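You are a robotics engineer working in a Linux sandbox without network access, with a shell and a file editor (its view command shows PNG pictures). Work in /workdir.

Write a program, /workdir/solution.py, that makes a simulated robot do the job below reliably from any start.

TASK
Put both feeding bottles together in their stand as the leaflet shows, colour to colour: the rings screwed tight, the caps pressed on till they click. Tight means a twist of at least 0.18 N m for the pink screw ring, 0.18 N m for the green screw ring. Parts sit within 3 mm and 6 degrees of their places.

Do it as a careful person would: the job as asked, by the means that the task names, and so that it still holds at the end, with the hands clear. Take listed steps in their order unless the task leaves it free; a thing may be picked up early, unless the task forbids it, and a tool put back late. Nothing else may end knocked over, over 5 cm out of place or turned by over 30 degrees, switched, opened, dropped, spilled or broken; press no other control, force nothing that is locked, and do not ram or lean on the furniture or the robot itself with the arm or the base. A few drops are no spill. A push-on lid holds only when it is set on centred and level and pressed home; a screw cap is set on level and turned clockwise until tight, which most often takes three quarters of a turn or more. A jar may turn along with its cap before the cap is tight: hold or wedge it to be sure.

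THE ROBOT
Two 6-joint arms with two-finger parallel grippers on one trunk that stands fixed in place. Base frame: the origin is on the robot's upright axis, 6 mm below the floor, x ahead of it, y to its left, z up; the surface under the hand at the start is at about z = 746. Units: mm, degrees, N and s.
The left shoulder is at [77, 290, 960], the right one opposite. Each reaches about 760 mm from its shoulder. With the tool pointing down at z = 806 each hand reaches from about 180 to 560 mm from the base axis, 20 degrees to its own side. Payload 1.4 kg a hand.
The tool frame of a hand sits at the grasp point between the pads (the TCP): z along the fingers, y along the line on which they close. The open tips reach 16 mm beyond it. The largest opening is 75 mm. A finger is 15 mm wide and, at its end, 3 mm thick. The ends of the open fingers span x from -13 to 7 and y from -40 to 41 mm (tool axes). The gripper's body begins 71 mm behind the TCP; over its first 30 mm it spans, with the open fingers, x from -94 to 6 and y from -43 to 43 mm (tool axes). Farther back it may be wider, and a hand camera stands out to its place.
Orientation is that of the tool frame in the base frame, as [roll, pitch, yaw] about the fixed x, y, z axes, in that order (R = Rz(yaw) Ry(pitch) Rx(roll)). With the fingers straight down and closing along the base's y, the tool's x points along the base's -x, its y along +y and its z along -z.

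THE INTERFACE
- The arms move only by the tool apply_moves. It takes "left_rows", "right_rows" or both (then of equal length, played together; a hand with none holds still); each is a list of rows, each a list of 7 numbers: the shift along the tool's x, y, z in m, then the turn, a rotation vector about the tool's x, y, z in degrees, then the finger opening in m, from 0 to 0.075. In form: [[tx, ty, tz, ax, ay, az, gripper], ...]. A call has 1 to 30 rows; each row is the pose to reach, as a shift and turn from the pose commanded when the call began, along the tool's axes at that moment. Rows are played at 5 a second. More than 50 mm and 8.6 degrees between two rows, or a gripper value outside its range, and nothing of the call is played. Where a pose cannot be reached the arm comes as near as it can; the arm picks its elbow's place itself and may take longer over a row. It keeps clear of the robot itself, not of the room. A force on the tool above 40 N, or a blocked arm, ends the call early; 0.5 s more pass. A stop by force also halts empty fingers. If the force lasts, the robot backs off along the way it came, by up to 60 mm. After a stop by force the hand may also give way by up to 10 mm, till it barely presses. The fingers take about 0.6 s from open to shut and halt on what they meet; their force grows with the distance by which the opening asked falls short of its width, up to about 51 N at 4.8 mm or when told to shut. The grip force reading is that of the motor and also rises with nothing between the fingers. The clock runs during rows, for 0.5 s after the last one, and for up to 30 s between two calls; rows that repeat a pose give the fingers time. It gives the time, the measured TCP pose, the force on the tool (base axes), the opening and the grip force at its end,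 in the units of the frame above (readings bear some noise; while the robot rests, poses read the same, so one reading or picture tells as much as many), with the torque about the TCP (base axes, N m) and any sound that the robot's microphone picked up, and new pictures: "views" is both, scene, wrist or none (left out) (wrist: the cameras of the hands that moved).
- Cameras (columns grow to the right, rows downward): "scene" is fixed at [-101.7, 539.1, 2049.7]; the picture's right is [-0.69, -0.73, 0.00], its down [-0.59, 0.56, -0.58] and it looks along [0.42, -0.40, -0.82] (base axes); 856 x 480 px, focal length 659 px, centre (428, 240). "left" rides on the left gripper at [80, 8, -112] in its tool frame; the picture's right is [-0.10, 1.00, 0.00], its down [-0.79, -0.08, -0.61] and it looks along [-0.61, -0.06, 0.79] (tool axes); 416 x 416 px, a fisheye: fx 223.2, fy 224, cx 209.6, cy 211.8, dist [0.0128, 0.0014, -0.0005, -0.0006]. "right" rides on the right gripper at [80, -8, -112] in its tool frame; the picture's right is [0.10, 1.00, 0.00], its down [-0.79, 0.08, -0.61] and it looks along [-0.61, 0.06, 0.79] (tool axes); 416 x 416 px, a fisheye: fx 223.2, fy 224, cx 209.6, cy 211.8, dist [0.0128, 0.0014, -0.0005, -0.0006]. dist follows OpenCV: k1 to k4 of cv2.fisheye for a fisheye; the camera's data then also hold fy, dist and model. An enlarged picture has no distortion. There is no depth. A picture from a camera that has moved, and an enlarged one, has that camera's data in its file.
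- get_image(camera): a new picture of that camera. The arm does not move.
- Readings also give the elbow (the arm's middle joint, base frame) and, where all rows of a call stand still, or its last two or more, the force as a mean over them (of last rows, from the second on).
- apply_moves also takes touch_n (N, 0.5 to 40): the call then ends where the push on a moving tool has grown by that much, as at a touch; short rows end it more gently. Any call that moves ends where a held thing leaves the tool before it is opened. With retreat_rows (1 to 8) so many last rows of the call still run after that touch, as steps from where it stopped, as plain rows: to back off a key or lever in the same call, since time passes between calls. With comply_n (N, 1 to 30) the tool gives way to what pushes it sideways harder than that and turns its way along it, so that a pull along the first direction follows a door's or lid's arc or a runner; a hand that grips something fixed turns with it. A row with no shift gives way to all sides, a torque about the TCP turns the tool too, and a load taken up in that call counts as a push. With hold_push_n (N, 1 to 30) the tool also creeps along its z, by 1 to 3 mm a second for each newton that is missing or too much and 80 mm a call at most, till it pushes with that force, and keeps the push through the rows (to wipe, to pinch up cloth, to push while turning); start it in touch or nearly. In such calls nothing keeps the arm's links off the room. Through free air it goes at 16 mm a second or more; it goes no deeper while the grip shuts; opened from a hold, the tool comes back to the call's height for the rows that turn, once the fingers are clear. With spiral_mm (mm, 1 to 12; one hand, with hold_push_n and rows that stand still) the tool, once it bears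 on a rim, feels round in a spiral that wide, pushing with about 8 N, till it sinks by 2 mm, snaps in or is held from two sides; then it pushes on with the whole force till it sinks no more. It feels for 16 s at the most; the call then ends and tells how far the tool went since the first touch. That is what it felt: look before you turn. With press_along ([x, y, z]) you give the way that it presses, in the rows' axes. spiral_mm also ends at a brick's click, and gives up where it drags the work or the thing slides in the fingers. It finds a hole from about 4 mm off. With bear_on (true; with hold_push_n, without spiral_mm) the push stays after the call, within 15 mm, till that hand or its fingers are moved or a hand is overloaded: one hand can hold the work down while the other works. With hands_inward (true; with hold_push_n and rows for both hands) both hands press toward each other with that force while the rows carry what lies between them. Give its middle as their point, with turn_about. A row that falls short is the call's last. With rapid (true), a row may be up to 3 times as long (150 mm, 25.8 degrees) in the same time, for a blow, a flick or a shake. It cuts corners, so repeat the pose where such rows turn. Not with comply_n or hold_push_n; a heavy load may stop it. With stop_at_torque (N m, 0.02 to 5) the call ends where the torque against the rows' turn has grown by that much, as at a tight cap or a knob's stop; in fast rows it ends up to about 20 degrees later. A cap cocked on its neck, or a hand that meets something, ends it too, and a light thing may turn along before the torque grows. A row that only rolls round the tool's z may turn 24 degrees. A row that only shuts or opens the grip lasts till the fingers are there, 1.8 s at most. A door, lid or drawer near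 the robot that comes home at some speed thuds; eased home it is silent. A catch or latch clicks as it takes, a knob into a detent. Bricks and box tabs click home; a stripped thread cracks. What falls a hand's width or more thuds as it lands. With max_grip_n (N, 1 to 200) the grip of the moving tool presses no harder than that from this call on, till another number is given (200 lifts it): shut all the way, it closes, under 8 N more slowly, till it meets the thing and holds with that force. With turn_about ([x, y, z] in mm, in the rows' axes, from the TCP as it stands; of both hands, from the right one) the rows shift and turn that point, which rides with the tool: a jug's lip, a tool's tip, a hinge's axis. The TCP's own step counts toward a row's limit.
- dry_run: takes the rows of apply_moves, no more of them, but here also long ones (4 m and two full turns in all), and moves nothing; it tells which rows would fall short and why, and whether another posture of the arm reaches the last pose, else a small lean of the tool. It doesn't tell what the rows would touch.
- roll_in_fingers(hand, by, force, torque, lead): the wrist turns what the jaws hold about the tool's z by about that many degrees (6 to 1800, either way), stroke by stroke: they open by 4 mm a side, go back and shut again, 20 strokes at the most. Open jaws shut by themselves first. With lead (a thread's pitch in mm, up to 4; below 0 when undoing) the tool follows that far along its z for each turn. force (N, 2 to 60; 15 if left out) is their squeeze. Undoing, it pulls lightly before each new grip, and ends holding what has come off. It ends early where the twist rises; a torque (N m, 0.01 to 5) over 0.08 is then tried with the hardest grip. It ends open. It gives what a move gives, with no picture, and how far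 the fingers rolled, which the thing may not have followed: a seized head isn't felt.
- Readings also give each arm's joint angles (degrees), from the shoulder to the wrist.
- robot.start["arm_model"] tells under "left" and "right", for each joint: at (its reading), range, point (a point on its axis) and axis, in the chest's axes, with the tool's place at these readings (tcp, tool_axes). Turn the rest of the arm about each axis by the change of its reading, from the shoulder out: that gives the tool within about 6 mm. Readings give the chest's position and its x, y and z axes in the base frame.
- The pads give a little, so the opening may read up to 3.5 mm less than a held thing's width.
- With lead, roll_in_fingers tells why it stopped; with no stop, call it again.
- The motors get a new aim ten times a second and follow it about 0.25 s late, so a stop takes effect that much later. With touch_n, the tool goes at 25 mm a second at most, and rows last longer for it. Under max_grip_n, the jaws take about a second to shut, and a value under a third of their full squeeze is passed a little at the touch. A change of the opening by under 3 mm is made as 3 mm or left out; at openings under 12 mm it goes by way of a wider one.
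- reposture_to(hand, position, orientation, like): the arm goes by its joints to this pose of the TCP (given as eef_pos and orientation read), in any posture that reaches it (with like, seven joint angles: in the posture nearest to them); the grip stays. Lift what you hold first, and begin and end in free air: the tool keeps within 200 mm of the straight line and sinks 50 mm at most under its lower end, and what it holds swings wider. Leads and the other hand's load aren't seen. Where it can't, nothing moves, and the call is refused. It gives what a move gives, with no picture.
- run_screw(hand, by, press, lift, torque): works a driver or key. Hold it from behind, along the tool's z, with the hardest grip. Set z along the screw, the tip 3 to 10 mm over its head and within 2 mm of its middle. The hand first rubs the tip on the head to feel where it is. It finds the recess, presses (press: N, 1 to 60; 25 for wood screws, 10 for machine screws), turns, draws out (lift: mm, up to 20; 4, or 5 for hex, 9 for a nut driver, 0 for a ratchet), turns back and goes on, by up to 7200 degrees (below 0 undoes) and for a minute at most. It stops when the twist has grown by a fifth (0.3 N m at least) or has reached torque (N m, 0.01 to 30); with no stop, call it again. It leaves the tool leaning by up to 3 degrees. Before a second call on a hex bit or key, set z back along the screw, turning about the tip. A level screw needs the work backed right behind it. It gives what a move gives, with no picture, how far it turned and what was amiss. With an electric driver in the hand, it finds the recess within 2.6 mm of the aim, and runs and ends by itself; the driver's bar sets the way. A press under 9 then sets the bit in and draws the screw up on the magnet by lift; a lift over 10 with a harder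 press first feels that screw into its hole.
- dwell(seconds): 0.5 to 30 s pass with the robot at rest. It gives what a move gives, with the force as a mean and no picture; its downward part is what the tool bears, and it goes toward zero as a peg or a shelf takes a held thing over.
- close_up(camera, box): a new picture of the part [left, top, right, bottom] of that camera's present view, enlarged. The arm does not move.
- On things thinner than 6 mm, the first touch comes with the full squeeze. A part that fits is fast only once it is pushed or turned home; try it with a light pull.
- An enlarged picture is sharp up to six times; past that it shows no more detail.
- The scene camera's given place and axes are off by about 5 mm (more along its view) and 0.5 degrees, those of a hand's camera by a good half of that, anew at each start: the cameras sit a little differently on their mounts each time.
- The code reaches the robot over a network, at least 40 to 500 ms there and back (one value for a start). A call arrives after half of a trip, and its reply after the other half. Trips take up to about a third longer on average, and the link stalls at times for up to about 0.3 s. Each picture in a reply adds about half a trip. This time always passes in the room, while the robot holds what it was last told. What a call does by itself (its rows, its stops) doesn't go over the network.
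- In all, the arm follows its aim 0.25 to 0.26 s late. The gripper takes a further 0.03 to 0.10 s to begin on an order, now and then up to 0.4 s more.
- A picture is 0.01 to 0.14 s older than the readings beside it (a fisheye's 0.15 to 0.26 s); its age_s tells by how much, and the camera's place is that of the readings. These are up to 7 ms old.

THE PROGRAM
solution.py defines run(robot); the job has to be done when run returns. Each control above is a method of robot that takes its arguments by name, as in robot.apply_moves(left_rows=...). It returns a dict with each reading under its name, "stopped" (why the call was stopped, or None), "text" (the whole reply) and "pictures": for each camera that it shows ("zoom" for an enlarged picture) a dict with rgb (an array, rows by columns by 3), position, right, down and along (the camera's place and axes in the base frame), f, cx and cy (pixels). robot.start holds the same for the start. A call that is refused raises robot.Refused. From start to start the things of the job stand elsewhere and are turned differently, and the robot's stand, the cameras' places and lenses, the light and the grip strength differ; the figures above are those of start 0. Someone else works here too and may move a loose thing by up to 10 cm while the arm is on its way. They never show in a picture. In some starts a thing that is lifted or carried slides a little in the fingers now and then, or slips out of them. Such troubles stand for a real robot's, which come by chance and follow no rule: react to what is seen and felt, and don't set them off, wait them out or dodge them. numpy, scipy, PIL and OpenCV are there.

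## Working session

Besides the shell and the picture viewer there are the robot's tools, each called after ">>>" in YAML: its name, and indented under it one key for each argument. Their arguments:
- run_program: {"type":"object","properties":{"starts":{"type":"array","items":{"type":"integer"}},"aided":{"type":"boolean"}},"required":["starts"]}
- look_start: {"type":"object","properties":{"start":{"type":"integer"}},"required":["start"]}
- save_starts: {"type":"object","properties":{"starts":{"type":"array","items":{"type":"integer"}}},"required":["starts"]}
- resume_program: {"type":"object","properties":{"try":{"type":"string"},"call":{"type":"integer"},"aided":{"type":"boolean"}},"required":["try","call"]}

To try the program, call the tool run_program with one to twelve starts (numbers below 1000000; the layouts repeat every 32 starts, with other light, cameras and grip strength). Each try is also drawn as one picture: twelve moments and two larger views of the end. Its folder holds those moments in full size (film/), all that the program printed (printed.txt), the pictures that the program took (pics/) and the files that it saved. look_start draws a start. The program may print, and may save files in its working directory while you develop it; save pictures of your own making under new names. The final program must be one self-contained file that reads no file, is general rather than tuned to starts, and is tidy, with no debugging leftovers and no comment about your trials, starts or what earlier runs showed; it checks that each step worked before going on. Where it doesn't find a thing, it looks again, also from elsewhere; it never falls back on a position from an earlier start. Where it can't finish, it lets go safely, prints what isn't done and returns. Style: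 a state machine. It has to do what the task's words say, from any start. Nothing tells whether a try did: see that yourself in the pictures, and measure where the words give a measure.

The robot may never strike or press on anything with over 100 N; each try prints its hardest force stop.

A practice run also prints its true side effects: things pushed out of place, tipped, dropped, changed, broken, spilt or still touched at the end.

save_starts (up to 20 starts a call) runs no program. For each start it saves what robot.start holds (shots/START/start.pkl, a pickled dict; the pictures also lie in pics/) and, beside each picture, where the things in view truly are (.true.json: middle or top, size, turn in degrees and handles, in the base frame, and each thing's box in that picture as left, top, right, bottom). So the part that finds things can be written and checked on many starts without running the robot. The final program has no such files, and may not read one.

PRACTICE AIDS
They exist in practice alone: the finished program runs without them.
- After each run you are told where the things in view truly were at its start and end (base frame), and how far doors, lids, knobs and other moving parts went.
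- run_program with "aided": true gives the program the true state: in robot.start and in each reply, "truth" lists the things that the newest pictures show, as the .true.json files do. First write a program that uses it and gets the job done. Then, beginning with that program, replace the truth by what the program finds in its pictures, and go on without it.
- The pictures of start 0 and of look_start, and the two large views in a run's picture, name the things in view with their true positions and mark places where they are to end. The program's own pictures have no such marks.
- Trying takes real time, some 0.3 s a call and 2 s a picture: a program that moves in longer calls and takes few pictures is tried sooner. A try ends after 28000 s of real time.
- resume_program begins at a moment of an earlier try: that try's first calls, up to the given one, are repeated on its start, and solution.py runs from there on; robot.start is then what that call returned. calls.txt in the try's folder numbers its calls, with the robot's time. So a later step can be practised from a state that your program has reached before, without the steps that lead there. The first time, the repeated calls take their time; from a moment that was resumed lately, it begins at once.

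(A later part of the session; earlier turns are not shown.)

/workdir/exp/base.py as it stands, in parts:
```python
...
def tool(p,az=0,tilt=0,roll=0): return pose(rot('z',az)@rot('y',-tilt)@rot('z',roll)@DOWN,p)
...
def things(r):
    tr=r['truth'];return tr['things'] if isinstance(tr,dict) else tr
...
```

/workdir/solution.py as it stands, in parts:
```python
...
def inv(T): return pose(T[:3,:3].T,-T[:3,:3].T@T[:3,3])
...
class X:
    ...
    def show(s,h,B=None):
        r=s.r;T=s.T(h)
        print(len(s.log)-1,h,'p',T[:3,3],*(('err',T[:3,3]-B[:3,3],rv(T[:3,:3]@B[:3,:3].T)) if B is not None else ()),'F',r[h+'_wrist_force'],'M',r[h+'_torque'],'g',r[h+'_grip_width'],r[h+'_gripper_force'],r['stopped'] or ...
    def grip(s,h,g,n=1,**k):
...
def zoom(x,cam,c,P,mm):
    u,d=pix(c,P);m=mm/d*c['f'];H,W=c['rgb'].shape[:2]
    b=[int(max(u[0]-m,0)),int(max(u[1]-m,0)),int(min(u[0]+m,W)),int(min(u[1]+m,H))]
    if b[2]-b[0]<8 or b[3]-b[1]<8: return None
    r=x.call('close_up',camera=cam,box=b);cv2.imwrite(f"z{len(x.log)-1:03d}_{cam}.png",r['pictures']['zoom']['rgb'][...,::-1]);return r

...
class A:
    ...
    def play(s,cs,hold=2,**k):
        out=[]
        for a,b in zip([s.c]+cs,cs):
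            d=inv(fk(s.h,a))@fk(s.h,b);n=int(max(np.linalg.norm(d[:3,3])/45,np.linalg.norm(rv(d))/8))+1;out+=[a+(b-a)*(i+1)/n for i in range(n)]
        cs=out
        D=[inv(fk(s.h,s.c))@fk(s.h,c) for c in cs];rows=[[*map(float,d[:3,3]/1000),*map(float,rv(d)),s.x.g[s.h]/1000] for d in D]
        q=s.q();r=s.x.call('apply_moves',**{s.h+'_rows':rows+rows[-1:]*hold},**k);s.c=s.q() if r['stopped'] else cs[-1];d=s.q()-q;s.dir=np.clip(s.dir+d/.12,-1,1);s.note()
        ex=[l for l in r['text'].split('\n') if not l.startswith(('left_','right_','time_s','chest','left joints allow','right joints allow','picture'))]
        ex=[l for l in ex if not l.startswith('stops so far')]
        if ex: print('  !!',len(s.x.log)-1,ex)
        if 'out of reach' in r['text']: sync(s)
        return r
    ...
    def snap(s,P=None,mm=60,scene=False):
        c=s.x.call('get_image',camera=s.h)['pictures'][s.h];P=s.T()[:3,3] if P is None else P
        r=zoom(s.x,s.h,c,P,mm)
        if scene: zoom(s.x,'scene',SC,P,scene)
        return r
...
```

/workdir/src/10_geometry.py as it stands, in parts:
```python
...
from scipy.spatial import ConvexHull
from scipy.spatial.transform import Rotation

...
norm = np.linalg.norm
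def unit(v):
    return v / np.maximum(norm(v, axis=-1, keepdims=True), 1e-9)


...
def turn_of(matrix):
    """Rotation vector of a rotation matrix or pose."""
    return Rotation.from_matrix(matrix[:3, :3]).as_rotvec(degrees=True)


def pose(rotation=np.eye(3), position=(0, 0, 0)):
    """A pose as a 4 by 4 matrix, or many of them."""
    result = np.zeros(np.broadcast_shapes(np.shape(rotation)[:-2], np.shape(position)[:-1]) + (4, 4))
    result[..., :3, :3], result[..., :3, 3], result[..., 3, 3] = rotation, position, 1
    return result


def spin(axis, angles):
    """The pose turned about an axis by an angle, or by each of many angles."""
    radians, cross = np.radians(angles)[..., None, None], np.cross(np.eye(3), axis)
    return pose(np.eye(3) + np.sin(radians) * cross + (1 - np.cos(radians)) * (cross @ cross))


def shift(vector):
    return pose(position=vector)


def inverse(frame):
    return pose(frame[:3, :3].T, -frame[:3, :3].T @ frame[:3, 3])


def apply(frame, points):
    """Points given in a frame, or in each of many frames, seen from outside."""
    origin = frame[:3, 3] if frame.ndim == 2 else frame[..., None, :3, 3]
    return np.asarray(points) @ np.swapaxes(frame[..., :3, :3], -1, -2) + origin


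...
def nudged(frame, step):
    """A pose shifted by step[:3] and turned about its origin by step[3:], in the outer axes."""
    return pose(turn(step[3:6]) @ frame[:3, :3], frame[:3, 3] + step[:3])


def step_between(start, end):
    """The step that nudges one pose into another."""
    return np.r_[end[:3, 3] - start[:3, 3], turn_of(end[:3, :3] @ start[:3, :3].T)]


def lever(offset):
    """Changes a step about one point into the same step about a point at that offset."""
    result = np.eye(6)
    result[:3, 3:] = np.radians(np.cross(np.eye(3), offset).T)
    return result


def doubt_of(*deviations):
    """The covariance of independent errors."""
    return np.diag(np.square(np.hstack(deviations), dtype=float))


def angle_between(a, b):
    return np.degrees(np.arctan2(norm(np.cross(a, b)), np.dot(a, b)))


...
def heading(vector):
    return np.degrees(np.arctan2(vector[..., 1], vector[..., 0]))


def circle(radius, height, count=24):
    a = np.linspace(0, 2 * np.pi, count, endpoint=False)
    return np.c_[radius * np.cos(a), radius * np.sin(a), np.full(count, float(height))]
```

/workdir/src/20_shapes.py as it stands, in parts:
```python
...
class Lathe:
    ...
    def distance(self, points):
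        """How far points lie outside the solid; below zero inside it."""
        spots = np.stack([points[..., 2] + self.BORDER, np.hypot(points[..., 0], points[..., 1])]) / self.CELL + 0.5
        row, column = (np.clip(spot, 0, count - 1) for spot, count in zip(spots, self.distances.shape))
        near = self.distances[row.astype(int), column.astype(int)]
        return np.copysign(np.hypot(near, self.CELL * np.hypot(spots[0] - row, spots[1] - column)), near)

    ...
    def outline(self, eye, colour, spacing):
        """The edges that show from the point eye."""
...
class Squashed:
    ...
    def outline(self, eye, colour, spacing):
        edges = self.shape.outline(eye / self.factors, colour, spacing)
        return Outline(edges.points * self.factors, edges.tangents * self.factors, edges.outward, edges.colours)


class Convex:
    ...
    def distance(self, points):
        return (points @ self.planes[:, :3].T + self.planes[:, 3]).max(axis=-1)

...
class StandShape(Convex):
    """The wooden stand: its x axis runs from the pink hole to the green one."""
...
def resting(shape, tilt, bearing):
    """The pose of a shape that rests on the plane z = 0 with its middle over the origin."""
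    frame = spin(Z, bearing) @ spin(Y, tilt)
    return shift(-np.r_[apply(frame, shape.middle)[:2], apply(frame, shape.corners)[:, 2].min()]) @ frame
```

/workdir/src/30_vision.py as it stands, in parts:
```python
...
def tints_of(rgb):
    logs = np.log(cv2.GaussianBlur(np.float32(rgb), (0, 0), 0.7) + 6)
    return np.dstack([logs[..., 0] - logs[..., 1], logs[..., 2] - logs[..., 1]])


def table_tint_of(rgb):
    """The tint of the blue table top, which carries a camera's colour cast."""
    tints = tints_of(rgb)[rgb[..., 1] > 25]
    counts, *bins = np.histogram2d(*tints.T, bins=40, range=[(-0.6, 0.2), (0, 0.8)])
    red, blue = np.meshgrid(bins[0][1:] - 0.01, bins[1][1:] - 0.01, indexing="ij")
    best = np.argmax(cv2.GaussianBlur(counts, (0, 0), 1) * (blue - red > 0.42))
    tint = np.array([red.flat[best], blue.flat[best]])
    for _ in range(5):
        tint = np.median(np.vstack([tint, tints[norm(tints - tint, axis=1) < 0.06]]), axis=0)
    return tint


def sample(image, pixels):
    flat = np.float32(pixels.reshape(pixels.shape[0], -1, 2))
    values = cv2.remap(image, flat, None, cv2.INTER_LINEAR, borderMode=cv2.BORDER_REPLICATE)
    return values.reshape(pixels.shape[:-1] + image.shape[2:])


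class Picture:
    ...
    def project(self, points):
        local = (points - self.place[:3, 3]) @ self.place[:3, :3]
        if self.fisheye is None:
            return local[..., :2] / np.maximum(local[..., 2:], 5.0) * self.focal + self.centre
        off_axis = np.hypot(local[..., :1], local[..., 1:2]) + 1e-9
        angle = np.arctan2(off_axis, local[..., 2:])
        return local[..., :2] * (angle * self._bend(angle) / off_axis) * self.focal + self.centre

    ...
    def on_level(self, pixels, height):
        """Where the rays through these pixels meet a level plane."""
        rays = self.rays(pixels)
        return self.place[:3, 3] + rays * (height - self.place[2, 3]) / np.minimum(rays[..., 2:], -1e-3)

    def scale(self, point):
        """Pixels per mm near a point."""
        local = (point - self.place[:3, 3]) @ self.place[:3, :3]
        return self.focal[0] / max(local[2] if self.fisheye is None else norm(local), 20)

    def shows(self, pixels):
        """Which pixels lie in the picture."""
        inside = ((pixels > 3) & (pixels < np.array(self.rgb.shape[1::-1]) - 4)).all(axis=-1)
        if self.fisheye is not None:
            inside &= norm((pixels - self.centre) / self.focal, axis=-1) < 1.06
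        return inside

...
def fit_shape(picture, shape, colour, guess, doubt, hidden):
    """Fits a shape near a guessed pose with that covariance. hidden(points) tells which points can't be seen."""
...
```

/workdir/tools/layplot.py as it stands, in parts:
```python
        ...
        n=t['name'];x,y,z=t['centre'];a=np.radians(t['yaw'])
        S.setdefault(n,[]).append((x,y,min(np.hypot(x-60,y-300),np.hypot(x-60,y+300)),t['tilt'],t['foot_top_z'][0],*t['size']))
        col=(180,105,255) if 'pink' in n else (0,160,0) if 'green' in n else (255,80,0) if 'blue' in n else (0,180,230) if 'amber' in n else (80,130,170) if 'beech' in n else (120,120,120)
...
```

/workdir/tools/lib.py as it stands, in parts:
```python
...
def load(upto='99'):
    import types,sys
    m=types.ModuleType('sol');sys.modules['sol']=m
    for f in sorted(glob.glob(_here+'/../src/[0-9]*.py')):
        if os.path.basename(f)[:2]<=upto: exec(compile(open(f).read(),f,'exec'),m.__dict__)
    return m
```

```bash
cd /workdir && python3 - <<'E'
s=open('src/30_vision.py').read()
a=s.index("def table_tint_of");b=s.index("def sample(")
s=s[:a]+'''def commonest_tint(rgb, pixels):
    tints = sample(tints_of(rgb), pixels)
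    alike = norm(tints[:, None] - tints, axis=2) < 0.06
    return np.median(tints[alike[np.argmax(alike.sum(axis=1))]], axis=0)


'''+s[b:]
open('src/30_vision.py','w').write(s)
E
cat > src/40_kinematics.py <<'E'
# ---------------------------------------------------------------- the build of an arm

SIDES = {"left": 1, "right": -1}
JOINT_AXES = np.array([Z, Y, Y, Y, X, Z])
JOINT_PLACES = shift(np.array([(0, 0, 0), (20, 0, 0), (0, 0, 264), (245, 0, 60), (0, 0, -74), (0, 0, 0)]))
TOOL = spin(Y, 180) @ shift((44, 0, 166.3))
LOWEST = np.array([-140, -84, -71, -172, -85, -116])
HIGHEST = np.array([140, 115, 82, -4, 85, 116])
LINK_MASSES = ((1, 1.4, (0, 0, 132)), (2, 1.0, (122, 0, 30)), (3, 0.45, (0, 0, 0)), (4, 0.4, (0, 0, 0)), (5, 0.8, (-9, 0, -56)))
WIDE_OPEN = 75.0
SHELF = box((-90, 170), (-440, 440), (790, 858))

# Balls (x, y, z, radius) that fill a finger from its inner face, the rest of the hand, and links of the arm.
FINGER_BALLS = np.array([(x, r, z, r + slack) for x, z, r, slack in (
    (-4, 14, 2, 0), (5, 10.5, 2, 0), (-10, 8, 2, 0), (-2, 5, 2.5, 0), (4.5, 2, 2.5, 0), (-16, -1, 3, 0), (-6, -3, 3, 0),
    (3.5, -8, 3.5, 0), (-24, -10, 3.5, 0), (-11, -12, 4, 0), (2, -19, 5, 1), (-34, -22, 6, 1), (-17, -23, 6, 1),
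    (0, -32, 8, 1), (-48, -34, 9, 1), (-24, -36, 9, 1), (-4, -50, 12, 2), (-28, -52, 12, 2), (-50, -52, 12, 2),
    (-68, -49, 12, 2), (-85, -54, 12, 2))])
CAMERA_BALLS = np.vstack([[0, 0, 0, 15], np.c_[apply(spin(Y, -37.6), box(*[(-11, 11)] * 3).corners), np.full(8, 5)]]) + [85, 8, -119, 0]
HAND_BALLS = np.vstack([
    [(x, y, -81, 24) for x in (-12, -44, -76) for y in (-26, 0, 26)],
    [(x, y, z, 11) for x in (1, -86) for y in (-39, 39) for z in (-68, -93)],
    [(-44, 0, z, 35) for z in (-115, -145, -175)],
    [(x, 4, -116, 10) for x in (0, 20, 40, 60)],
    CAMERA_BALLS])
LINK_BALLS = {1: np.array([(0, 0, z, 52) for z in (0, 66, 132, 198, 264)]),
              2: np.array([(x, 0, 60, 46) for x in (0, 50, 100, 150, 200, 245)]),
              3: np.array([(30, 0, -35, 40), (46, 0, -88, 38)])}


def link_frames(angles):
    """The frames after each joint, from the shoulder, for one set of joint angles or many."""
    turns = (place @ spin(axis, angle) for place, axis, angle in zip(JOINT_PLACES, JOINT_AXES, np.moveaxis(angles, -1, 0)))
    return list(itertools.accumulate(turns, np.matmul))


def tool_frame(angles):
    return link_frames(angles)[-1] @ TOOL


def joint_angles(tools):
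    """The joint angles for tool poses. Beyond its reach, the elbow comes out straight and so past its limit."""
    wrist = tools @ inverse(TOOL)
    bearing = heading(wrist[..., :3, 3])
    wrist = spin(Z, -bearing) @ wrist
    pitch = np.arctan2(wrist[..., 0, 2], wrist[..., 2, 2])
    out, up = wrist[..., 0, 3] - 20 + 74 * np.sin(pitch), wrist[..., 2, 3] + 74 * np.cos(pitch)
    upper, fore = 264, np.hypot(245, 60)
    bend = np.arccos(np.clip((out ** 2 + up ** 2 - upper ** 2 - fore ** 2) / (2 * upper * fore), -1, 1))
    shoulder = np.arctan2(out, up) - np.arctan2(fore * np.sin(bend), upper + fore * np.cos(bend))
    elbow = bend - np.arctan2(245, 60)
    lean, roll = np.arcsin(np.clip(-wrist[..., 1, 2], -1, 1)), np.arctan2(wrist[..., 1, 0], wrist[..., 1, 1])
    return np.degrees(np.stack([np.radians(bearing), shoulder, elbow, pitch - shoulder - elbow, lean, roll], axis=-1))


def jacobian(angles):
    """The step of the tool for one degree of each joint."""
    frames = np.array(link_frames(angles))
    axes = np.einsum("jab,jb->ja", frames[:, :3, :3], JOINT_AXES)
    return np.c_[np.radians(np.cross(axes, (frames[-1] @ TOOL)[:3, 3] - frames[:, :3, 3])), axes].T


def joint_torques(angles, wrench):
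    """The joint torques (N m) with which the tool exerts a force and a torque."""
    return jacobian(angles).T @ np.r_[np.degrees(wrench[:3]) / 1000, wrench[3:]]


def weight_torques(angles):
    """The torque of the arm's own weight on each joint (N m)."""
    frames = np.array(link_frames(angles))
    axes = np.einsum("jab,jb->ja", frames[:, :3, :3], JOINT_AXES)
    return sum((np.arange(6) <= link) * np.cross(axes, apply(frames[link], place) - frames[:, :3, 3])[:, 2] * -0.00981 * mass
               for link, mass, place in LINK_MASSES)


def hand_balls(side, opening):
    finger = FINGER_BALLS + [0, opening / 2, 0, 0]
    return np.vstack([finger, finger * [1, -1, 1, 1], HAND_BALLS * [1, side, 1, 1]])


class ArmModel:
    """Where an arm and its camera truly are. Its errors are learnt from the pictures."""
    OFFSETS, SAG, PLAY, MOUNT, BASE = (slice(6 * i, 6 * i + 6) for i in range(5))
    BACKLASH = np.array([0.15, 0.08, 0.01, 0.05, 0.11, 0.08])
    PLAY_SIZE = np.array([0.06, 0.07, 0.07, 0.14, 0.14, 0.12])
    # In this posture the readings give the tool's true position, whatever the joints' errors are.
    ZEROED = np.array([-3.3, 29.5, -22.1, -7.4, 0, -1.7])

    def __init__(self, name):
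        self.name, self.side = name, SIDES[name]
        self.shoulder = shift((60, 300 * self.side, 960))
        self.zeroed = self.ZEROED * [self.side, 1, 1, 1, 1, self.side]
        self.zeroed_torques = weight_torques(self.zeroed)
        self.errors = np.r_[0, 0, -0.6, 1.5, 0, 0, 0, 0.05, 0.12, 0.55, 1.0, 0, np.zeros(12),
                            -0.6, 0.5 * self.side, 0.2, 0.2 * self.side, 0.15 * self.side - 0.65, 0]
        self.readings, self.torques, self.ways = self.zeroed, self.zeroed_torques, np.zeros(6)
        self.opening = WIDE_OPEN
        self.loads = {}
        self.nudge(0)

    def first_doubt(self):
        doubt = doubt_of((0.5, 0.6, 0.8, 3.5, 1.8, 2.5), (0, 0.03, 0.1, 0.25, 0.45, 0), self.PLAY_SIZE,
                         (2.2, 2.2, 2.2, 0.25, 0.25, 0.25), (0.8, 0.8, 1.0, 0.15, 0.15, 0))
        view = np.array([-0.61, 0, 0.79, 0, 0, 0])
        doubt[self.MOUNT, self.MOUNT] += 25 * np.outer(view, view)
        return doubt

    def _true(self, errors):
        """The true frame of the shoulder, and the true joint angles, with these errors."""
        base = nudged(self.shoulder, errors[self.BASE] * [0, 0, 0, 1, 1, 1])
        zeroed = self.zeroed + errors[self.OFFSETS] + errors[self.SAG] * self.zeroed_torques
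        base[:3, 3] += errors[self.BASE][:3] + (self.shoulder @ tool_frame(self.zeroed) - base @ tool_frame(zeroed))[:3, 3]
        return base, (self.readings + errors[self.OFFSETS] + errors[self.SAG] * self.torques + errors[self.PLAY]
                      - self.BACKLASH * self.ways)

    def nudge(self, step):
        self.errors = self.errors + step
        self.base, self.angles = self._true(self.errors)
        self.tool = self.base @ tool_frame(self.angles)
        for thing, hold in self.loads.items():
            thing.pose = self.tool @ hold

    def camera(self, mount, change=0):
        """The true pose of a camera that is said to sit at mount on the tool."""
        base, angles = self._true(self.errors + change)
        return base @ tool_frame(angles) @ nudged(mount, (self.errors + change)[self.MOUNT])

    def camera_slopes(self, mount):
        """The step of the camera for each of the errors."""
        camera = self.camera(mount)
        return np.array([step_between(camera, self.camera(mount, change)) for change in 0.01 * np.eye(len(self.errors))]).T / 0.01

    def angles_for(self, tools):
        return joint_angles(inverse(self.base) @ tools)

    def readings_for(self, angles):
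        readings = angles - self.errors[self.OFFSETS] - self.errors[self.PLAY] + self.BACKLASH * self.ways
        return readings - self.errors[self.SAG] * weight_torques(readings)

    def leeway(self, angles):
        """How far each joint is from its limits, both truly and as it is read."""
        offsets = self.errors[self.OFFSETS]
        return np.minimum(angles - np.maximum(offsets, 0) - LOWEST, HIGHEST - angles + np.minimum(offsets, 0))

    def balls(self, angles, opening):
        """Centres and radii of balls that fill the arm."""
        frames = link_frames(angles)
        groups = [(frames[-1] @ TOOL, hand_balls(self.side, opening))] + [(frames[i], balls) for i, balls in LINK_BALLS.items()]
        return (np.concatenate([apply(self.base @ frame, balls[:, :3]) for frame, balls in groups], axis=-2),
                np.concatenate([balls[:, 3] for _, balls in groups]))


E
cat > src/50_arm.py <<'E'
# ---------------------------------------------------------------- moving an arm

class Trouble(Exception):
    """A step did not work as planned."""


class Arm(ArmModel):
    """Moves a soft arm with friction: each joint is commanded ahead of where it is to be."""
    FRICTION = np.array([0.4, 1.7, 1.1, 1.3, 0.95, 0.8])
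    STIFFNESS = np.radians([80, 80, 80, 10, 10, 10])
    SWEEP = np.array([7.0, 7.0, 6.0, 4.5, 4.0, 3.5])
    ERROR_WEIGHTS = np.array([1, 1, 0.6, 0.6, 0.6, 0.3])

    def __init__(self, name, body):
        super().__init__(name)
        self.body = body
        self.breakaway = np.array([[0.45, 2.1, 1.4, 1.3, 1.0, 0.9], [0.45, 1.6, 1.0, 1.4, 1.1, 0.9]])
        self.read(body.robot.start)
        self.command, self.gap, self.in_step = self.readings, WIDE_OPEN, True

    def read(self, reply):
        joints = reply[f"{self.name}_joint angles"]
        readings = np.array([-self.side * joints[0], joints[1], joints[3] - 90, joints[4] - 90,
                             self.side * (joints[5] - 90), self.side * joints[6]])
        rotation = Rotation.from_euler("xyz", reply[f"{self.name}_orientation"], degrees=True).as_matrix()
        miss = step_between(self.shoulder @ tool_frame(readings), pose(rotation, reply[f"{self.name}_eef_pos"]))
        slopes = jacobian(readings)
        readings = readings + np.linalg.solve(slopes.T @ slopes + 2 * np.eye(6), slopes.T @ miss)
        self.ways = np.clip(self.ways + (readings - self.readings) / 0.12, -1, 1)
        self.readings, self.torques, self.reply = readings, weight_torques(readings), reply
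        self.opening = reply[f"{self.name}_grip_width"]
        self.wrench = np.r_[reply[f"{self.name}_wrist_force"], reply[f"{self.name}_torque"]]
        self.nudge(0)

    def play(self, commands, rest=1, **options):
        """Plays joint commands as rows, in as many calls as it takes."""
        steps = []
        for start, end in itertools.pairwise([self.command, *np.clip(commands, LOWEST, HIGHEST)]):
            step = step_between(tool_frame(start), tool_frame(end))
            steps.extend(np.linspace(start, end, int(max(norm(step[:3]) / 45, norm(step[3:]) / 8)) + 2)[1:])
        steps += steps[-1:] * rest
        while steps:
            moves = inverse(tool_frame(self.command)) @ tool_frame(np.array(steps[:30]))
            rows = [np.r_[move[:3, 3] / 1000, turn_of(move), self.gap / 1000].tolist() for move in moves]
            rows = list(itertools.takewhile(lambda row: norm(row[3:6]) < 165, rows))
            reply = self.body.call("apply_moves", **{f"{self.name}_rows": rows}, **options)
            self.command, steps = steps[len(rows) - 1], steps[len(rows):]
            if reply["stopped"] or "out of reach" in reply["text"]:
                self.command, self.in_step = self.readings, bool(reply["stopped"])
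                raise Trouble(reply["stopped"] or f"the {self.name} arm fell short")

    def get_in_step(self):
        """Makes the commanded pose known again after rows that fell short."""
        if not self.in_step:
            try:
                self.body.call("reposture_to", hand=self.name, position=self.reply[f"{self.name}_eef_pos"],
                               orientation=self.reply[f"{self.name}_orientation"], like=self.reply[f"{self.name}_joint angles"])
            except Trouble:
                return
            self.command, self.in_step = self.readings, True

    def follow(self, path, push=0.0, **options):
        """Goes through true joint angles, one set a row, while the tool pushes down with that force."""
        readings = [self.readings] + [self.readings_for(angles) for angles in path]
        lead, commands = np.clip(self.command - self.readings, -self.FRICTION, self.FRICTION) * 0.3, []
        for start, end in itertools.pairwise(readings):
            share = np.minimum(abs(end - start) / 0.1, 1)
            lead = (1 - share) * lead + share * 0.85 * self.FRICTION * np.sign(end - start)
            commands.append(end + lead + joint_torques(end + self.errors[self.OFFSETS], np.r_[-push * Z, 0, 0, 0]) / self.STIFFNESS)
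        self.play(commands, **options)

    def travel(self, waypoints, pace=30):
        """Goes by way of sets of true joint angles, gently at both ends."""
        points = np.array([self.angles, *waypoints])
        lengths = np.r_[0, np.cumsum(norm(np.diff(points, axis=0) * self.SWEEP, axis=1))]
        count = int(lengths[-1] / pace) + 3
        gone = np.cumsum(np.minimum(np.minimum(np.arange(count), np.arange(count)[::-1]) + 0.7, 3))
        self.follow(np.array([np.interp(gone / gone[-1] * lengths[-1], lengths, joint) for joint in points.T]).T, rest=2)

    def line(self, target, pace=12, push=0.0):
        """Takes the tool straight to a pose, by about pace mm a row."""
        step = step_between(self.tool, target)
        count = int(max(norm(step[:3]) / pace, norm(step[3:]) / 4)) + 2
        self.follow(self.angles_for(np.array([nudged(self.tool, step * share) for share in np.linspace(0, 1, count)[1:]])), push, rest=2)

    def settle(self, target, tolerance=1.0, point=np.zeros(3), tries=10):
        """Jogs the joints that help most till the tool, judged at a point in its frame, is at the target."""
        goal, joints = self.angles_for(target), np.arange(6)
        for _ in range(tries):
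            slopes = self.ERROR_WEIGHTS[:, None] * (lever(self.tool[:3, :3] @ point) @ jacobian(self.angles))
            error, effects = slopes @ (goal - self.angles), (slopes ** 2).sum(axis=0)
            if norm(error) < tolerance:
                return
            jogs = []
            for chosen in list(itertools.product((0, 1), repeat=6))[1:]:
                used = slopes * chosen
                jog = np.linalg.solve(used.T @ used + np.diag(0.02 * effects), used.T @ error)
                jogs.append((norm(used @ jog - error) ** 2 + effects * chosen @ (0.02 * jog ** 2 + (0.05 * self.FRICTION) ** 2), jog))
            jog = min(jogs, key=lambda option: option[0])[1]
            ways, rising, before = np.sign(jog), np.int32(jog > 0), self.readings
            calm = before + np.where(ways, jog + 0.3 * ways * self.FRICTION, np.clip(self.command - before, -0.5 * self.FRICTION, 0.5 * self.FRICTION))
            peak = np.where(ways, before + jog + ways * self.breakaway[rising, joints], calm)
            self.play([calm, peak, peak, calm], rest=0)
            learnt = self.breakaway[rising, joints] + 0.7 * ways * (jog - self.readings + before)
            self.breakaway[rising, joints] = np.clip(learnt, 0.5 * self.FRICTION, 2 * self.FRICTION)
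            tolerance *= 1.06

    def relax(self):
        """Stops pushing on whatever the tool touches."""
        for _ in range(3):
            if np.any(abs(self.command - self.readings) > 0.7 * self.FRICTION):
                self.play(np.linspace(self.command, self.readings, 3)[1:], rest=0)

    def shut(self, force):
        self.gap = 0.0
        self.play([self.command], max_grip_n=force)

    def open(self):
        self.relax()
        self.gap, self.loads = WIDE_OPEN, {}
        self.play([self.command], rest=0)


class Body:
    """The robot with its two arms."""

    def __init__(self, robot):
        self.robot = robot
        self.arms = [Arm(name, self) for name in SIDES]
        self.sounds = []

    def call(self, control, **arguments):
        try:
            reply = getattr(self.robot, control)(**arguments)
        except self.robot.Refused as refusal:
            raise Trouble(f"{control} was refused: {refusal}") from refusal
        if "left_eef_pos" in reply:
            for arm in self.arms:
                arm.read(reply)
        self.sounds += [line for line in reply["text"].splitlines() if line.startswith("heard")]
        return reply


E
cat > src/60_world.py <<'E'
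# ---------------------------------------------------------------- what is known of the table

LOST, LOOSE, HELD, SEATED = "lost", "loose", "held", "seated"


@dataclass(eq=False)
class Thing:
    kind: str
    colour: str
    pose: np.ndarray = None
    state: str = LOST

    def __str__(self):
        return f"{self.colour} {self.kind}"

    @property
    def shape(self):
        return SHAPES[self.kind]

    @property
    def middle(self):
        return apply(self.pose, self.shape.middle)

    def nudge(self, step):
        if self.state in (LOOSE, SEATED):
            self.pose = nudged(self.pose, step)


@dataclass(eq=False)
class Table:
    height: float = 742.0

    def nudge(self, step):
        self.height += step[0]


class Belief:
    """A Kalman filter over the errors of members that can be nudged: arms, table and things."""

    def __init__(self, doubts):
        ends = np.cumsum([len(doubt) for doubt in doubts.values()])
        self.slots = {member: slice(end - len(doubt), end) for (member, doubt), end in zip(doubts.items(), ends)}
        self.doubt = np.zeros((ends[-1], ends[-1]))
        for member, doubt in doubts.items():
            self.loosen(member, doubt)

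    def _spread_out(self, slopes):
        matrix = np.zeros((6, len(self.doubt)))
        for member, part in slopes.items():
            matrix[:, self.slots[member]] = part
        return matrix

    def doubt_about(self, slopes):
        """The covariance of a step that depends on the members' errors with these slopes."""
        matrix = self._spread_out(slopes)
        return matrix @ self.doubt @ matrix.T

    def loosen(self, member, doubt, kept=1.0):
        """Keeps that share of a member's errors and adds new ones."""
        slot, kept = self.slots[member], np.broadcast_to(kept, len(doubt))
        self.doubt[slot] *= kept[:, None]
        self.doubt[:, slot] *= kept
        self.doubt[slot, slot] += doubt

    def restart(self, thing, slopes, doubt):
        """From now on a thing's error is that of other members, with some of its own."""
        change = np.eye(len(self.doubt))
        change[self.slots[thing]] = self._spread_out(slopes)
        self.doubt = change @ self.doubt @ change.T
        self.loosen(thing, doubt)

    def correct(self, slopes, miss, weight):
        """Takes in a measured step; one that surprises counts for less."""
        matrix, expected = self._spread_out(slopes), self.doubt_about(slopes)
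        surprise = miss @ np.linalg.solve(np.eye(6) + weight @ expected, weight) @ miss
        weight = weight * min(1, 10 / max(surprise, 1)) ** 2
        gain = self.doubt @ matrix.T @ np.linalg.solve(np.eye(6) + weight @ expected, weight)
        self.doubt -= gain @ matrix @ self.doubt
        self.doubt = (self.doubt + self.doubt.T) / 2
        for member, slot in self.slots.items():
            member.nudge(gain[slot] @ miss)
        return surprise


class World:
    """The arms, the table and the things on it."""
    RISE = np.eye(6)[:, 2:3]

    def __init__(self, arms):
        self.arms, self.table = arms, Table()
        self.leaflet, self.stand, self.block = Thing("leaflet", "grey"), Thing("stand", "wood"), Thing("block", "grey")
        self.parts = [Thing(kind, part.colour or colour) for kind, part in PARTS.items() for colour in StandShape.HOLES]
        self.things = [self.leaflet, self.stand, self.block, *self.parts]
        self.belief = Belief({**{arm: arm.first_doubt() for arm in arms}, self.table: doubt_of(9),
                              **{thing: np.eye(6) for thing in self.things}})

    def other(self, arm):
        return next(other for other in self.arms if other is not arm)

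    def lay(self, thing, frame, tilt):
        """Notes that a thing rests on the table at that tilt, about at a pose."""
        bearing = heading(frame[:3, 2 if tilt % 180 else 0])
        thing.pose = shift(np.r_[apply(frame, thing.shape.middle)[:2], self.table.height]) @ resting(thing.shape, tilt, bearing)
        thing.state = LOOSE
        slack = 0.6 if tilt % 180 or thing is self.leaflet else 0.1
        turning = 20 if tilt % 180 or thing not in self.parts else 0.1
        self.belief.restart(thing, {self.table: self.RISE}, doubt_of(60, 60, 0.2 + slack, slack, slack, turning))

    def solids(self, ignored=()):
        """Shapes and poses of all that is in the way; a lost thing counts where it was last seen."""
        return [(SHELF, np.eye(4))] + [(t.shape, t.pose) for t in self.things if t.pose is not None and t not in ignored]

    def clearance(self, arm, angles, opening, loads=None, ignored=(), enough=40.0):
        """How much room an arm and its loads have, up to enough, for each of many sets of joint angles."""
        centres, radii = arm.balls(angles, opening)
        room = np.minimum((centres[..., 2] - radii).min(axis=1) - self.table.height + 3, enough)
        for thing, hold in (loads or {}).items():
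            skin = apply(arm.base @ tool_frame(angles) @ hold, thing.shape.skin)
            centres, radii = np.concatenate([centres, skin], axis=1), np.r_[radii, np.ones(skin.shape[1])]
            room = np.minimum(room, skin[..., 2].min(axis=1) - self.table.height)
        for shape, frame in self.solids([*ignored, *(loads or {})]):
            rows, columns = np.nonzero(norm(centres - apply(frame, shape.middle), axis=2) < shape.size + radii + enough)
            np.minimum.at(room, rows, shape.distance(apply(inverse(frame), centres[rows, columns])) - radii[columns])
        other = self.other(arm)
        if other not in ignored:
            others, sizes = other.balls(other.angles, other.opening)
            low, high = (others - sizes[:, None]).min(axis=0), (others + sizes[:, None]).max(axis=0)
            rows, columns = np.nonzero(np.maximum(low - centres, centres - high).max(axis=2) < radii + enough + 25)
            np.minimum.at(room, rows, (cdist(centres[rows, columns], others) - sizes).min(axis=1) - radii[columns] - 25)
        return room

    def hidden(self, eye, points, ignored=()):
        """Which points the arms or other things hide from the point eye."""
        ways, lengths = unit(eye - points), norm(eye - points, axis=1)
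        hidden = np.zeros(len(points), bool)
        for arm in self.arms:
            centres, radii = arm.balls(arm.angles, arm.opening)
            along = ways @ centres.T - (ways * points).sum(axis=1)[:, None]
            passed = cdist(points, centres, "sqeuclidean") - along ** 2 < (radii + 2) ** 2
            hidden |= (passed & (along > -2) & (along < lengths[:, None] - 25)).any(axis=1)
        steps = np.r_[1.5:40:1.5, 40:700:8]
        for shape, frame in self.solids([*ignored, *(thing for thing in self.things if thing.state == LOST)]):
            near = norm(np.cross(apply(frame, shape.middle) - points, ways), axis=1) < shape.size + 3
            gone = np.minimum(steps, lengths[near, None])
            gaps = shape.distance(apply(inverse(frame), points[near, None] + gone[..., None] * ways[near, None]))
            hidden[near] |= (gaps < np.minimum(0.12 * gone, 3)).any(axis=1)
        return hidden


E
cat > src/55_parts.py <<'E'
# ---------------------------------------------------------------- how the parts are handled

@dataclass
class Part:
    """How a kind of part is held and put in its place. Lengths are in mm, forces in N."""
    colour: str      # None where it has the colour of its bottle
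    seat: float      # height of its underside over the table once it is in place
    holds: tuple     # heights on its axis where the pads may take it, the best first
    squeeze: float   # grip force
    hover: float     # height over its seat at which it is clear of what it goes on
    entry: float     # height over its seat at which it has to be lined up well
    release: float   # height over its seat at which it is let go, or begins to bear


# In the order of the leaflet.
PARTS = {
    "bottle": Part(None, seat=8, holds=(86, 40), squeeze=30, hover=52, entry=34, release=1),
    "tube": Part("blue", seat=36, holds=(101, 66, 35), squeeze=20, hover=116, entry=24, release=9),
    "teat": Part("amber", seat=140, holds=(13,), squeeze=6, hover=30, entry=12, release=4),
    "ring": Part(None, seat=121.3, holds=(12.5,), squeeze=30, hover=74, entry=27, release=5.5),
    "cap": Part(None, seat=138, holds=(19,), squeeze=14, hover=58, entry=13, release=3),
}


E
sed -i 's/^from scipy.spatial.transform import Rotation/from scipy.spatial.distance import cdist\nfrom scipy.spatial.transform import Rotation/' src/10_geometry.py
```

```text
(no output)
```

```bash
cd /workdir && cat > src/70_eyes.py <<'E'
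# ---------------------------------------------------------------- looking

class View(Picture):
    """A picture from a hand's camera, placed by what is known of its arm."""

    def __init__(self, shot, arm, table_tint):
        axes = Rotation.from_matrix(np.c_[shot["right"], shot["down"], shot["along"]]).as_matrix()
        self.arm, self.mount = arm, inverse(arm.shoulder @ tool_frame(arm.readings)) @ pose(axes, shot["position"])
        super().__init__(shot, arm.camera(self.mount), table_tint)

    @property
    def eye(self):
        return self.place[:3, 3]

    @cached_property
    def _slopes(self):
        return self.arm.camera_slopes(self.mount)

    def slopes_at(self, point):
        """How something seen at a point moves with the arm's errors."""
        return lever(point - self.eye) @ self._slopes

    def refresh(self):
        self.place = self.arm.camera(self.mount)


class Eyes:
    """Takes pictures, and keeps the world's things and the arms' errors in line with them."""
    SLACK = doubt_of(1, 1, 1, 1, 1, 1)

    def __init__(self, body, world):
        self.body, self.world = body, world
        self.lenses = {arm: View(body.robot.start["pictures"][arm.name], arm, None) for arm in body.arms}
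        self.postures = {arm: arm.readings for arm in body.arms}

    def _view(self, arm, shot):
        kept, fresh = np.ones(len(arm.errors)), np.zeros(len(arm.errors))
        kept[arm.PLAY] = np.exp(-norm(arm.readings - self.postures[arm]) / 30)
        fresh[arm.PLAY] = arm.PLAY_SIZE * np.sqrt(1 - kept[arm.PLAY] ** 2)
        self.world.belief.loosen(arm, doubt_of(fresh), kept)
        arm.nudge((kept - 1) * arm.errors)
        self.postures[arm] = arm.readings
        return View(shot, arm, self.lenses[arm].table_tint)

    def wide(self, arm):
        view = self._view(arm, self.body.call("get_image", camera=arm.name)["pictures"][arm.name])
        if view.table_tint is None:
            spots = np.array(list(itertools.product(range(380, 580, 15), range(-350, 351, 20), [self.world.table.height])))
            pixels = view.project(spots[~self.world.hidden(view.eye, spots)])
            view.table_tint = self.lenses[arm].table_tint = commonest_tint(view.rgb, pixels[view.shows(pixels)])
        return view

    def close(self, arm, point, radius):
        """An enlarged picture of what lies within a radius of a point."""
        lens = self.lenses[arm]
        lens.refresh()
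        size = lens.rgb.shape[0]
        half = int(np.clip(radius * lens.scale(point), size / 12, size / 3))
        middle = np.clip(lens.project(point), half, size - half).astype(int)
        reply = self.body.call("close_up", camera=arm.name, box=np.r_[middle - half, middle + half].tolist())
        return self._view(arm, reply["pictures"]["zoom"])

    def fit(self, view, thing, guess, doubt, shape=None):
        return fit_shape(view, shape or thing.shape, thing.colour, guess, doubt,
                         lambda points: self.world.hidden(view.eye, points, [thing]))

    def measure(self, view, thing, slack=SLACK):
        """Fits a thing near where it is believed to be."""
        doubt = self.world.belief.doubt_about({thing: np.eye(6), view.arm: -view.slopes_at(thing.pose[:3, 3])})
        return self.fit(view, thing, thing.pose, doubt + slack)

    def learn(self, view, thing, fit):
        """Corrects the thing and the arm by a fit, allowing for the flaws of the shapes."""
        middle, origin = apply(fit.pose, thing.shape.middle), fit.pose[:3, 3]
        depth = np.r_[0.007 * (middle - view.eye), 0, 0, 0]
        flaws = (doubt_of(0.25, 0.25, 0.25, 1, 1, 1) + np.outer(depth, depth)) * (60 if thing.colour == "grey" else 1)
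        flaws[:3, :3] += np.eye(3) * (0.3 / view.scale(middle)) ** 2
        flaws = lever(origin - middle) @ flaws @ lever(origin - middle).T
        self.world.belief.correct({thing: np.eye(6), view.arm: -view.slopes_at(origin)}, step_between(thing.pose, fit.pose),
                                  np.linalg.solve(np.eye(6) + fit.weight @ flaws, fit.weight))
        view.refresh()

    def confirm(self, view, thing):
        """Whether the picture shows a thing about where it is believed to be; if so, learns from it."""
        fit = self.measure(view, thing)
        if fit.good:
            self.learn(view, thing, fit)
        return fit.good

    def review(self, arm):
        """Checks the things in view against a new picture, and looks in it for those that are lost."""
        view = self.wide(arm)
        for thing in sorted((t for t in self.world.things if t.state == LOOSE), key=lambda t: norm(t.middle - view.eye)):
            fit = self.measure(view, thing)
            if fit.good and fit.seen > 0.5:
                self.learn(view, thing, fit)
            elif fit.seen > 0.6 and thing is not self.world.leaflet:
                if not self.confirm(self.close(arm, thing.middle, thing.shape.size + 25), thing):
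                    self.world.lose(thing)
                view.refresh()
        self.search(view)

    def search(self, view):
        for colour in ("wood", "pink", "green", "blue", "amber", "grey"):
            for blob in self._blobs(view, colour):
                lost = {t.kind: t for t in self.world.things if t.state == LOST and t.colour == colour and t.kind != "leaflet"}
                self._identify(view, blob, lost.values())
        if self.world.leaflet.state == LOST:
            self._find_leaflet(view)

    def _blobs(self, view, colour):
        """Patches of a lost thing's colour that no known thing explains and that lie on the table, the largest first."""
        world = self.world
        if not any(thing.state == LOST and thing.colour == colour for thing in world.things):
            return
        share = view.colour("wood") + view.colour("amber") if colour in ("wood", "amber") else view.colour(colour)
        mask = np.uint8(share > 0.5)
        for thing in world.things:
            if thing.state != LOST and thing is not world.leaflet:
                mask[cv2.dilate(view.cover(apply(thing.pose, thing.shape.pieces)), np.ones((3, 3), np.uint8)) > 0] = 0
        _, labels, stats, centres = cv2.connectedComponentsWithStats(mask, connectivity=4)
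        for label in 1 + np.argsort(-stats[1:, cv2.CC_STAT_AREA]):
            spot = view.on_level(centres[label], world.table.height + 30)
            area = stats[label, cv2.CC_STAT_AREA] / view.scale(spot) ** 2
            if 350 < area < 40000 and 100 < spot[0] < 950 and abs(spot[1]) < 800:
                blob = np.uint8(labels == label)
                around = cv2.dilate(blob, np.ones((3, 3), np.uint8), iterations=int(15 * view.scale(spot)) + 2) > blob
                if view.colour("table")[around].mean() > 0.2:
                    yield cv2.drawContours(blob, cv2.findContours(blob, cv2.RETR_EXTERNAL, cv2.CHAIN_APPROX_SIMPLE)[0], -1, 1, -1)

    def _lay_over(self, view, blob, shape, tilt, bearing):
        """How well a resting shape can cover a blob, and its pose when it does."""
        def centre_of(mask):
            moments = cv2.moments(mask, True)
            return np.array([moments["m10"], moments["m01"]]) / max(moments["m00"], 1)

        frame = shift(self.world.table.height * Z) @ resting(shape, tilt, bearing)
        paint = apply(frame, shape.painted.mean(axis=(0, 1)))
        spot = view.on_level(centre_of(blob), paint[2])
        frame = shift(spot - paint) @ frame
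        frame = shift(spot - view.on_level(centre_of(view.cover(apply(frame, shape.painted))), paint[2])) @ frame
        cover = view.cover(apply(frame, shape.painted))
        return cv2.countNonZero(cover & blob) / cv2.countNonZero(cover | blob), frame

    def _fit_new(self, view, thing, tilt, guess):
        """Fits a thing of which only the direction from the camera is known, and that it rests on the table."""
        middle = apply(guess, thing.shape.middle)
        turning = 10 if tilt % 180 or thing not in self.world.parts else 1
        doubt = self.world.belief.doubt_about({self.world.table: World.RISE, view.arm: -view.slopes_at(middle)})
        weight = np.linalg.inv(doubt + doubt_of(200, 200, 2, 1.5, 1.5, turning))
        ray = unit(middle - view.eye)
        weight[:3, :3] += (np.eye(3) - np.outer(ray, ray)) / (2 + thing.shape.size / 10) ** 2
        carry = lever(guess[:3, 3] - middle)
        return self.fit(view, thing, guess, carry @ np.linalg.inv(weight) @ carry.T)

    def _identify(self, view, blob, things):
        """Finds out which of the things a blob is, if any, and how it rests."""
        guesses = []
        for thing in things:
            for tilt in thing.shape.rests:
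                bearings = range(0, 360, 15) if tilt % 180 or thing not in self.world.parts else [0]
                laid = sorted((self._lay_over(view, blob, thing.shape, tilt, bearing) for bearing in bearings), key=lambda one: -one[0])
                guesses += [(overlap, thing, tilt, frame) for overlap, frame in laid[:4]]
        least = max([0.55] + [guess[0] for guess in guesses]) - 0.22
        rough = [(self._fit_new(view, thing, tilt, frame), thing, tilt) for overlap, thing, tilt, frame in guesses if overlap > least]
        rough = sorted((one for one in rough if one[0].merit > 0.55 and one[0].seen > 0.55), key=lambda one: -one[0].merit)
        if rough:
            fit, thing, _ = rough[0]
            close = self.close(view.arm, apply(fit.pose, thing.shape.middle), thing.shape.size + 20)
            fit, thing, tilt = max(((self._fit_new(close, thing, tilt, fit.pose), thing, tilt) for fit, thing, tilt in rough),
                                   key=lambda one: one[0].merit + 0.04 * (one[2] == 0))
            if fit.support > 0.72 and fit.seen > 0.55:
                self.world.lay(thing, fit.pose, tilt)
                self.learn(close, thing, fit)
                view.refresh()

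    def _find_leaflet(self, view):
        """Finds the leaflet by its lower edges; it faces the robot from behind the parts."""
        leaflet = self.world.leaflet
        edges = leaflet.shape.outline(view.eye, leaflet.colour, 20)
        x, y, bearing = np.mgrid[480:800:8, -450:451:12, -21:22:3].reshape(3, -1)
        frames = shift(np.c_[x, y, np.full(len(x), self.world.table.height)]) @ spin(Z, bearing)
        inside, outside = (np.array_split(view.project(apply(frames, edges.points + way * edges.outward)), 4) for way in (-14, 14))
        scores = [(sample(view.colour("grey"), a) * sample(view.colour("table"), b) * view.shows(a)).sum(axis=1) for a, b in zip(inside, outside)]
        fit = self.fit(view, leaflet, frames[np.argmax(np.concatenate(scores))], doubt_of(8, 8, 2, 1, 1, 2))
        if fit.support > 0.7 and fit.seen > 0.55 and fit.weight[1, 1] > 0.5:
            self.world.lay(leaflet, fit.pose, 0)
            self.learn(view, leaflet, fit)


E
python3 - <<'E'
s=open('/workdir/src/60_world.py').read()
s=s.replace('''    def solids(self''','''    def lose(self, thing):
        thing.state = LOST

    def solids(self''')
open('/workdir/src/60_world.py','w').write(s)
E
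mkdir -p dev; cat > dev/hooks.py <<'E'
# ======== development hooks
import os, pickle, time, sys
np.set_printoptions(suppress=True, precision=1, linewidth=220)
START = int(os.getcwd().split('start')[-1].split('_')[0])
LAYOUT = pickle.load(open('/workdir/shots/layouts.pkl', 'rb'))[START % 32]
class DEV: calls = 0; truth = None; log = open('log.txt', 'w'); moved = set()
def note(*a): print(DEV.calls, *a, file=DEV.log, flush=True)
def wrap(cls, name):
    def deco(f):
        old = getattr(cls, name); setattr(cls, name, lambda *a, **k: f(old, *a, **k))
    return deco
@wrap(Body, 'call')
def _(old, self, control, **k):
    DEV.calls += 1
    r = old(self, control, **k)
    if 'truth' in r: DEV.truth = r['truth']['things'] if isinstance(r['truth'], dict) else r['truth']
    ex = [l for l in r['text'].split('\n') if not l.startswith(('left_', 'right_', 'time_s', 'chest', 'left joints allow', 'right joints allow', 'picture', 'stops so far'))]
    if ex and control not in ('close_up', 'get_image'): note('   !!', control, [e[:200] for e in ex])
    return r
def true_error(thing, frame):
    c = apply(frame, thing.shape.middle); ts = [t for t in (DEV.truth or LAYOUT) if t['name'].endswith(thing.kind) and (thing.colour not in ('pink', 'green') or thing.colour in t['name'])]
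    if not ts: return ''
    t = min(ts, key=lambda t: norm(t['centre'] - c)); return f"err {c - t['centre']} tilt {angle_between(frame[:3, 2], Z):.0f}/{t['tilt']}"
@wrap(Eyes, '_view')
def _(old, self, arm, shot):
    v = old(self, arm, shot); v.number = DEV.calls; v.drawn = cv2.resize(shot['rgb'][..., ::-1], None, fx=1.5, fy=1.5); v.lines = 0; save_view(v); return v
def save_view(v): os.makedirs('v', exist_ok=True); cv2.imwrite(f'v/{v.number:04d}.jpg', v.drawn)
def draw_fit(v, thing, fit):
    if not hasattr(fit, 'trace') or getattr(fit, 'drawn', 0): return
    fit.drawn = 1; _, px, ok = fit.trace
    for u, a in zip(px, ok): cv2.circle(v.drawn, tuple(np.int32(((u + .5) * 1.5 - .5) * 16)), 12, (0, 255, 255) if a else (0, 0, 255), -1, 16, 4)
    v.lines += 1; cv2.putText(v.drawn, f'{thing} {fit.support:.2f} {fit.seen:.2f}', (4, 620 - 16 * v.lines), 0, .5, (255, 255, 0)); save_view(v)
@wrap(Eyes, 'fit')
def _(old, self, view, thing, *a, **k):
    TRACES.clear(); f = old(self, view, thing, *a, **k)
    if TRACES: f.trace = TRACES[0]
    return f
@wrap(Eyes, 'measure')
def _(old, self, view, thing, *a, **k):
    f = old(self, view, thing, *a, **k)
    if not f.good and (f.seen > .6 or view.fisheye is None): note('   miss', thing, f'{f.support:.2f} {f.seen:.2f}'); draw_fit(view, thing, f)
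    return f
@wrap(Eyes, '_fit_new')
def _(old, self, view, thing, tilt, guess):
    f = old(self, view, thing, tilt, guess)
    if view.fisheye is None and f.support > .6: note('     cand', thing, tilt, f'{f.support:.2f} {f.detail:.2f} {f.seen:.2f}')
    return f
@wrap(Belief, 'correct')
def _(old, self, slopes, miss, weight):
    DEV.surprise = miss @ np.linalg.solve(np.eye(6) + weight @ self.doubt_about(slopes), weight) @ miss
    return old(self, slopes, miss, weight)
@wrap(Eyes, 'learn')
def _(old, self, view, thing, fit):
    old(self, view, thing, fit); draw_fit(view, thing, fit)
    if view.fisheye is None or DEV.surprise > 12 or thing.kind == 'leaflet': note('   saw', view.arm.name[0], thing, f'{fit.support:.2f} {fit.seen:.2f} s{DEV.surprise:.0f}', thing.middle, true_error(thing, thing.pose))
@wrap(World, 'lose')
def _(old, self, thing): note('   LOST', thing); old(self, thing)
@wrap(World, 'lay')
def _(old, self, thing, frame, tilt, *a): note('   FOUND', thing, tilt); old(self, thing, frame, tilt, *a)
def report(world):
    for arm in world.arms: note(arm.name, np.array2string(np.delete(arm.errors, np.r_[12:18]), precision=2))
    note('table', round(world.table.height, 1), LAYOUT[0]['foot_top_z'][0])
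    for t in world.things: note(' ', t, t.state, *((t.middle, true_error(t, t.pose)) if t.pose is not None else ()))
E
cat > exp/s1.py <<'E'
def run(robot):
    body = Body(robot); world = World(body.arms); eyes = Eyes(body, world)
    def lookout(arm, bearing, out, height, tilt, roll=0, lean=0):
        return joint_angles(spin(Z, bearing * arm.side) @ shift((out, 0, height)) @ spin(Y, 180 - tilt) @ spin(X, lean * arm.side) @ spin(Z, roll * arm.side))
    for arm in body.arms: arm.travel([lookout(arm, 45, 270, 50, 10)])
    for arm in body.arms:
        for p in ((-20, 330, 100, 32), (-45, 270, 50, 8), (-50, 400, 60, 25, -55, 10), (15, 330, 60, 25, 50, -10)):
            t = time.process_time(); arm.travel([lookout(arm, *p)]); note('view', arm.name, arm.readings); eyes.review(arm); note('cpu', time.process_time() - t)
        arm.travel([lookout(arm, 45, 270, 50, 10)])
    report(world)
E
cat src/*.py dev/hooks.py exp/s1.py > solution.py; python3 -m py_compile solution.py
```

```text
(no output)
```

>>> run_program:
  starts: [7]

```text
start 7: the program ran to its end; ended at 62 s after 38 calls; force stops 0; side effects: none; picture: runs/023_start7/film.png
truly, at the start (base frame, mm): beech bottle stand middle [453.0, 24.0, 758.0], turned 111.0 degrees; pink feeding bottle middle [439.0, -378.0, 803.0], turned -124.0 degrees; blue vent tube middle [556.0, 202.0, 752.0], turned 1.0 degrees; amber teat middle [514.0, -185.0, 760.0], turned 10.0 degrees; green feeding bottle middle [378.0, 303.0, 803.0], turned 113.0 degrees; blue vent tube middle [359.0, 191.0, 752.0], turned 47.0 degrees; amber teat middle [575.0, 48.0, 760.0], turned -119.0 degrees; pink screw ring middle [423.0, 421.0, 752.0], turned 122.0 degrees; pink teat cap middle [433.0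, -132.0, 765.0], turned -169.0 degrees; green screw ring middle [632.0, -15.0, 752.0], turned -61.0 degrees; green teat cap middle [597.0, -375.0, 765.0], turned 131.0 degrees; white draining block middle [525.0, 328.0, 758.0], turned -77.0 degrees
truly, at the end (base frame, mm): beech bottle stand middle [453.0, 24.0, 758.0], turned 111.0 degrees; pink feeding bottle middle [439.0, -378.0, 803.0], turned -124.0 degrees; blue vent tube middle [556.0, 202.0, 752.0], turned 1.0 degrees; amber teat middle [514.0, -185.0, 760.0], turned 10.0 degrees; green feeding bottle middle [378.0, 303.0, 803.0], turned 113.0 degrees; blue vent tube middle [359.0, 191.0, 752.0], turned 47.0 degrees; amber teat middle [575.0, 48.0, 760.0], turned -119.0 degrees; pink screw ring middle [423.0, 421.0, 752.0], turned 122.0 degrees; pink teat cap middle [433.0, -132.0, 765.0], turned -169.0 degrees; green screw ring middle [632.0, -15.0, 752.0], turned -61.0 degrees; green teat cap middle [597.0, -375.0, 765.0], turned 131.0 degrees; white draining block middle [525.0, 328.0, 758.0], turned -77.0 degrees
```

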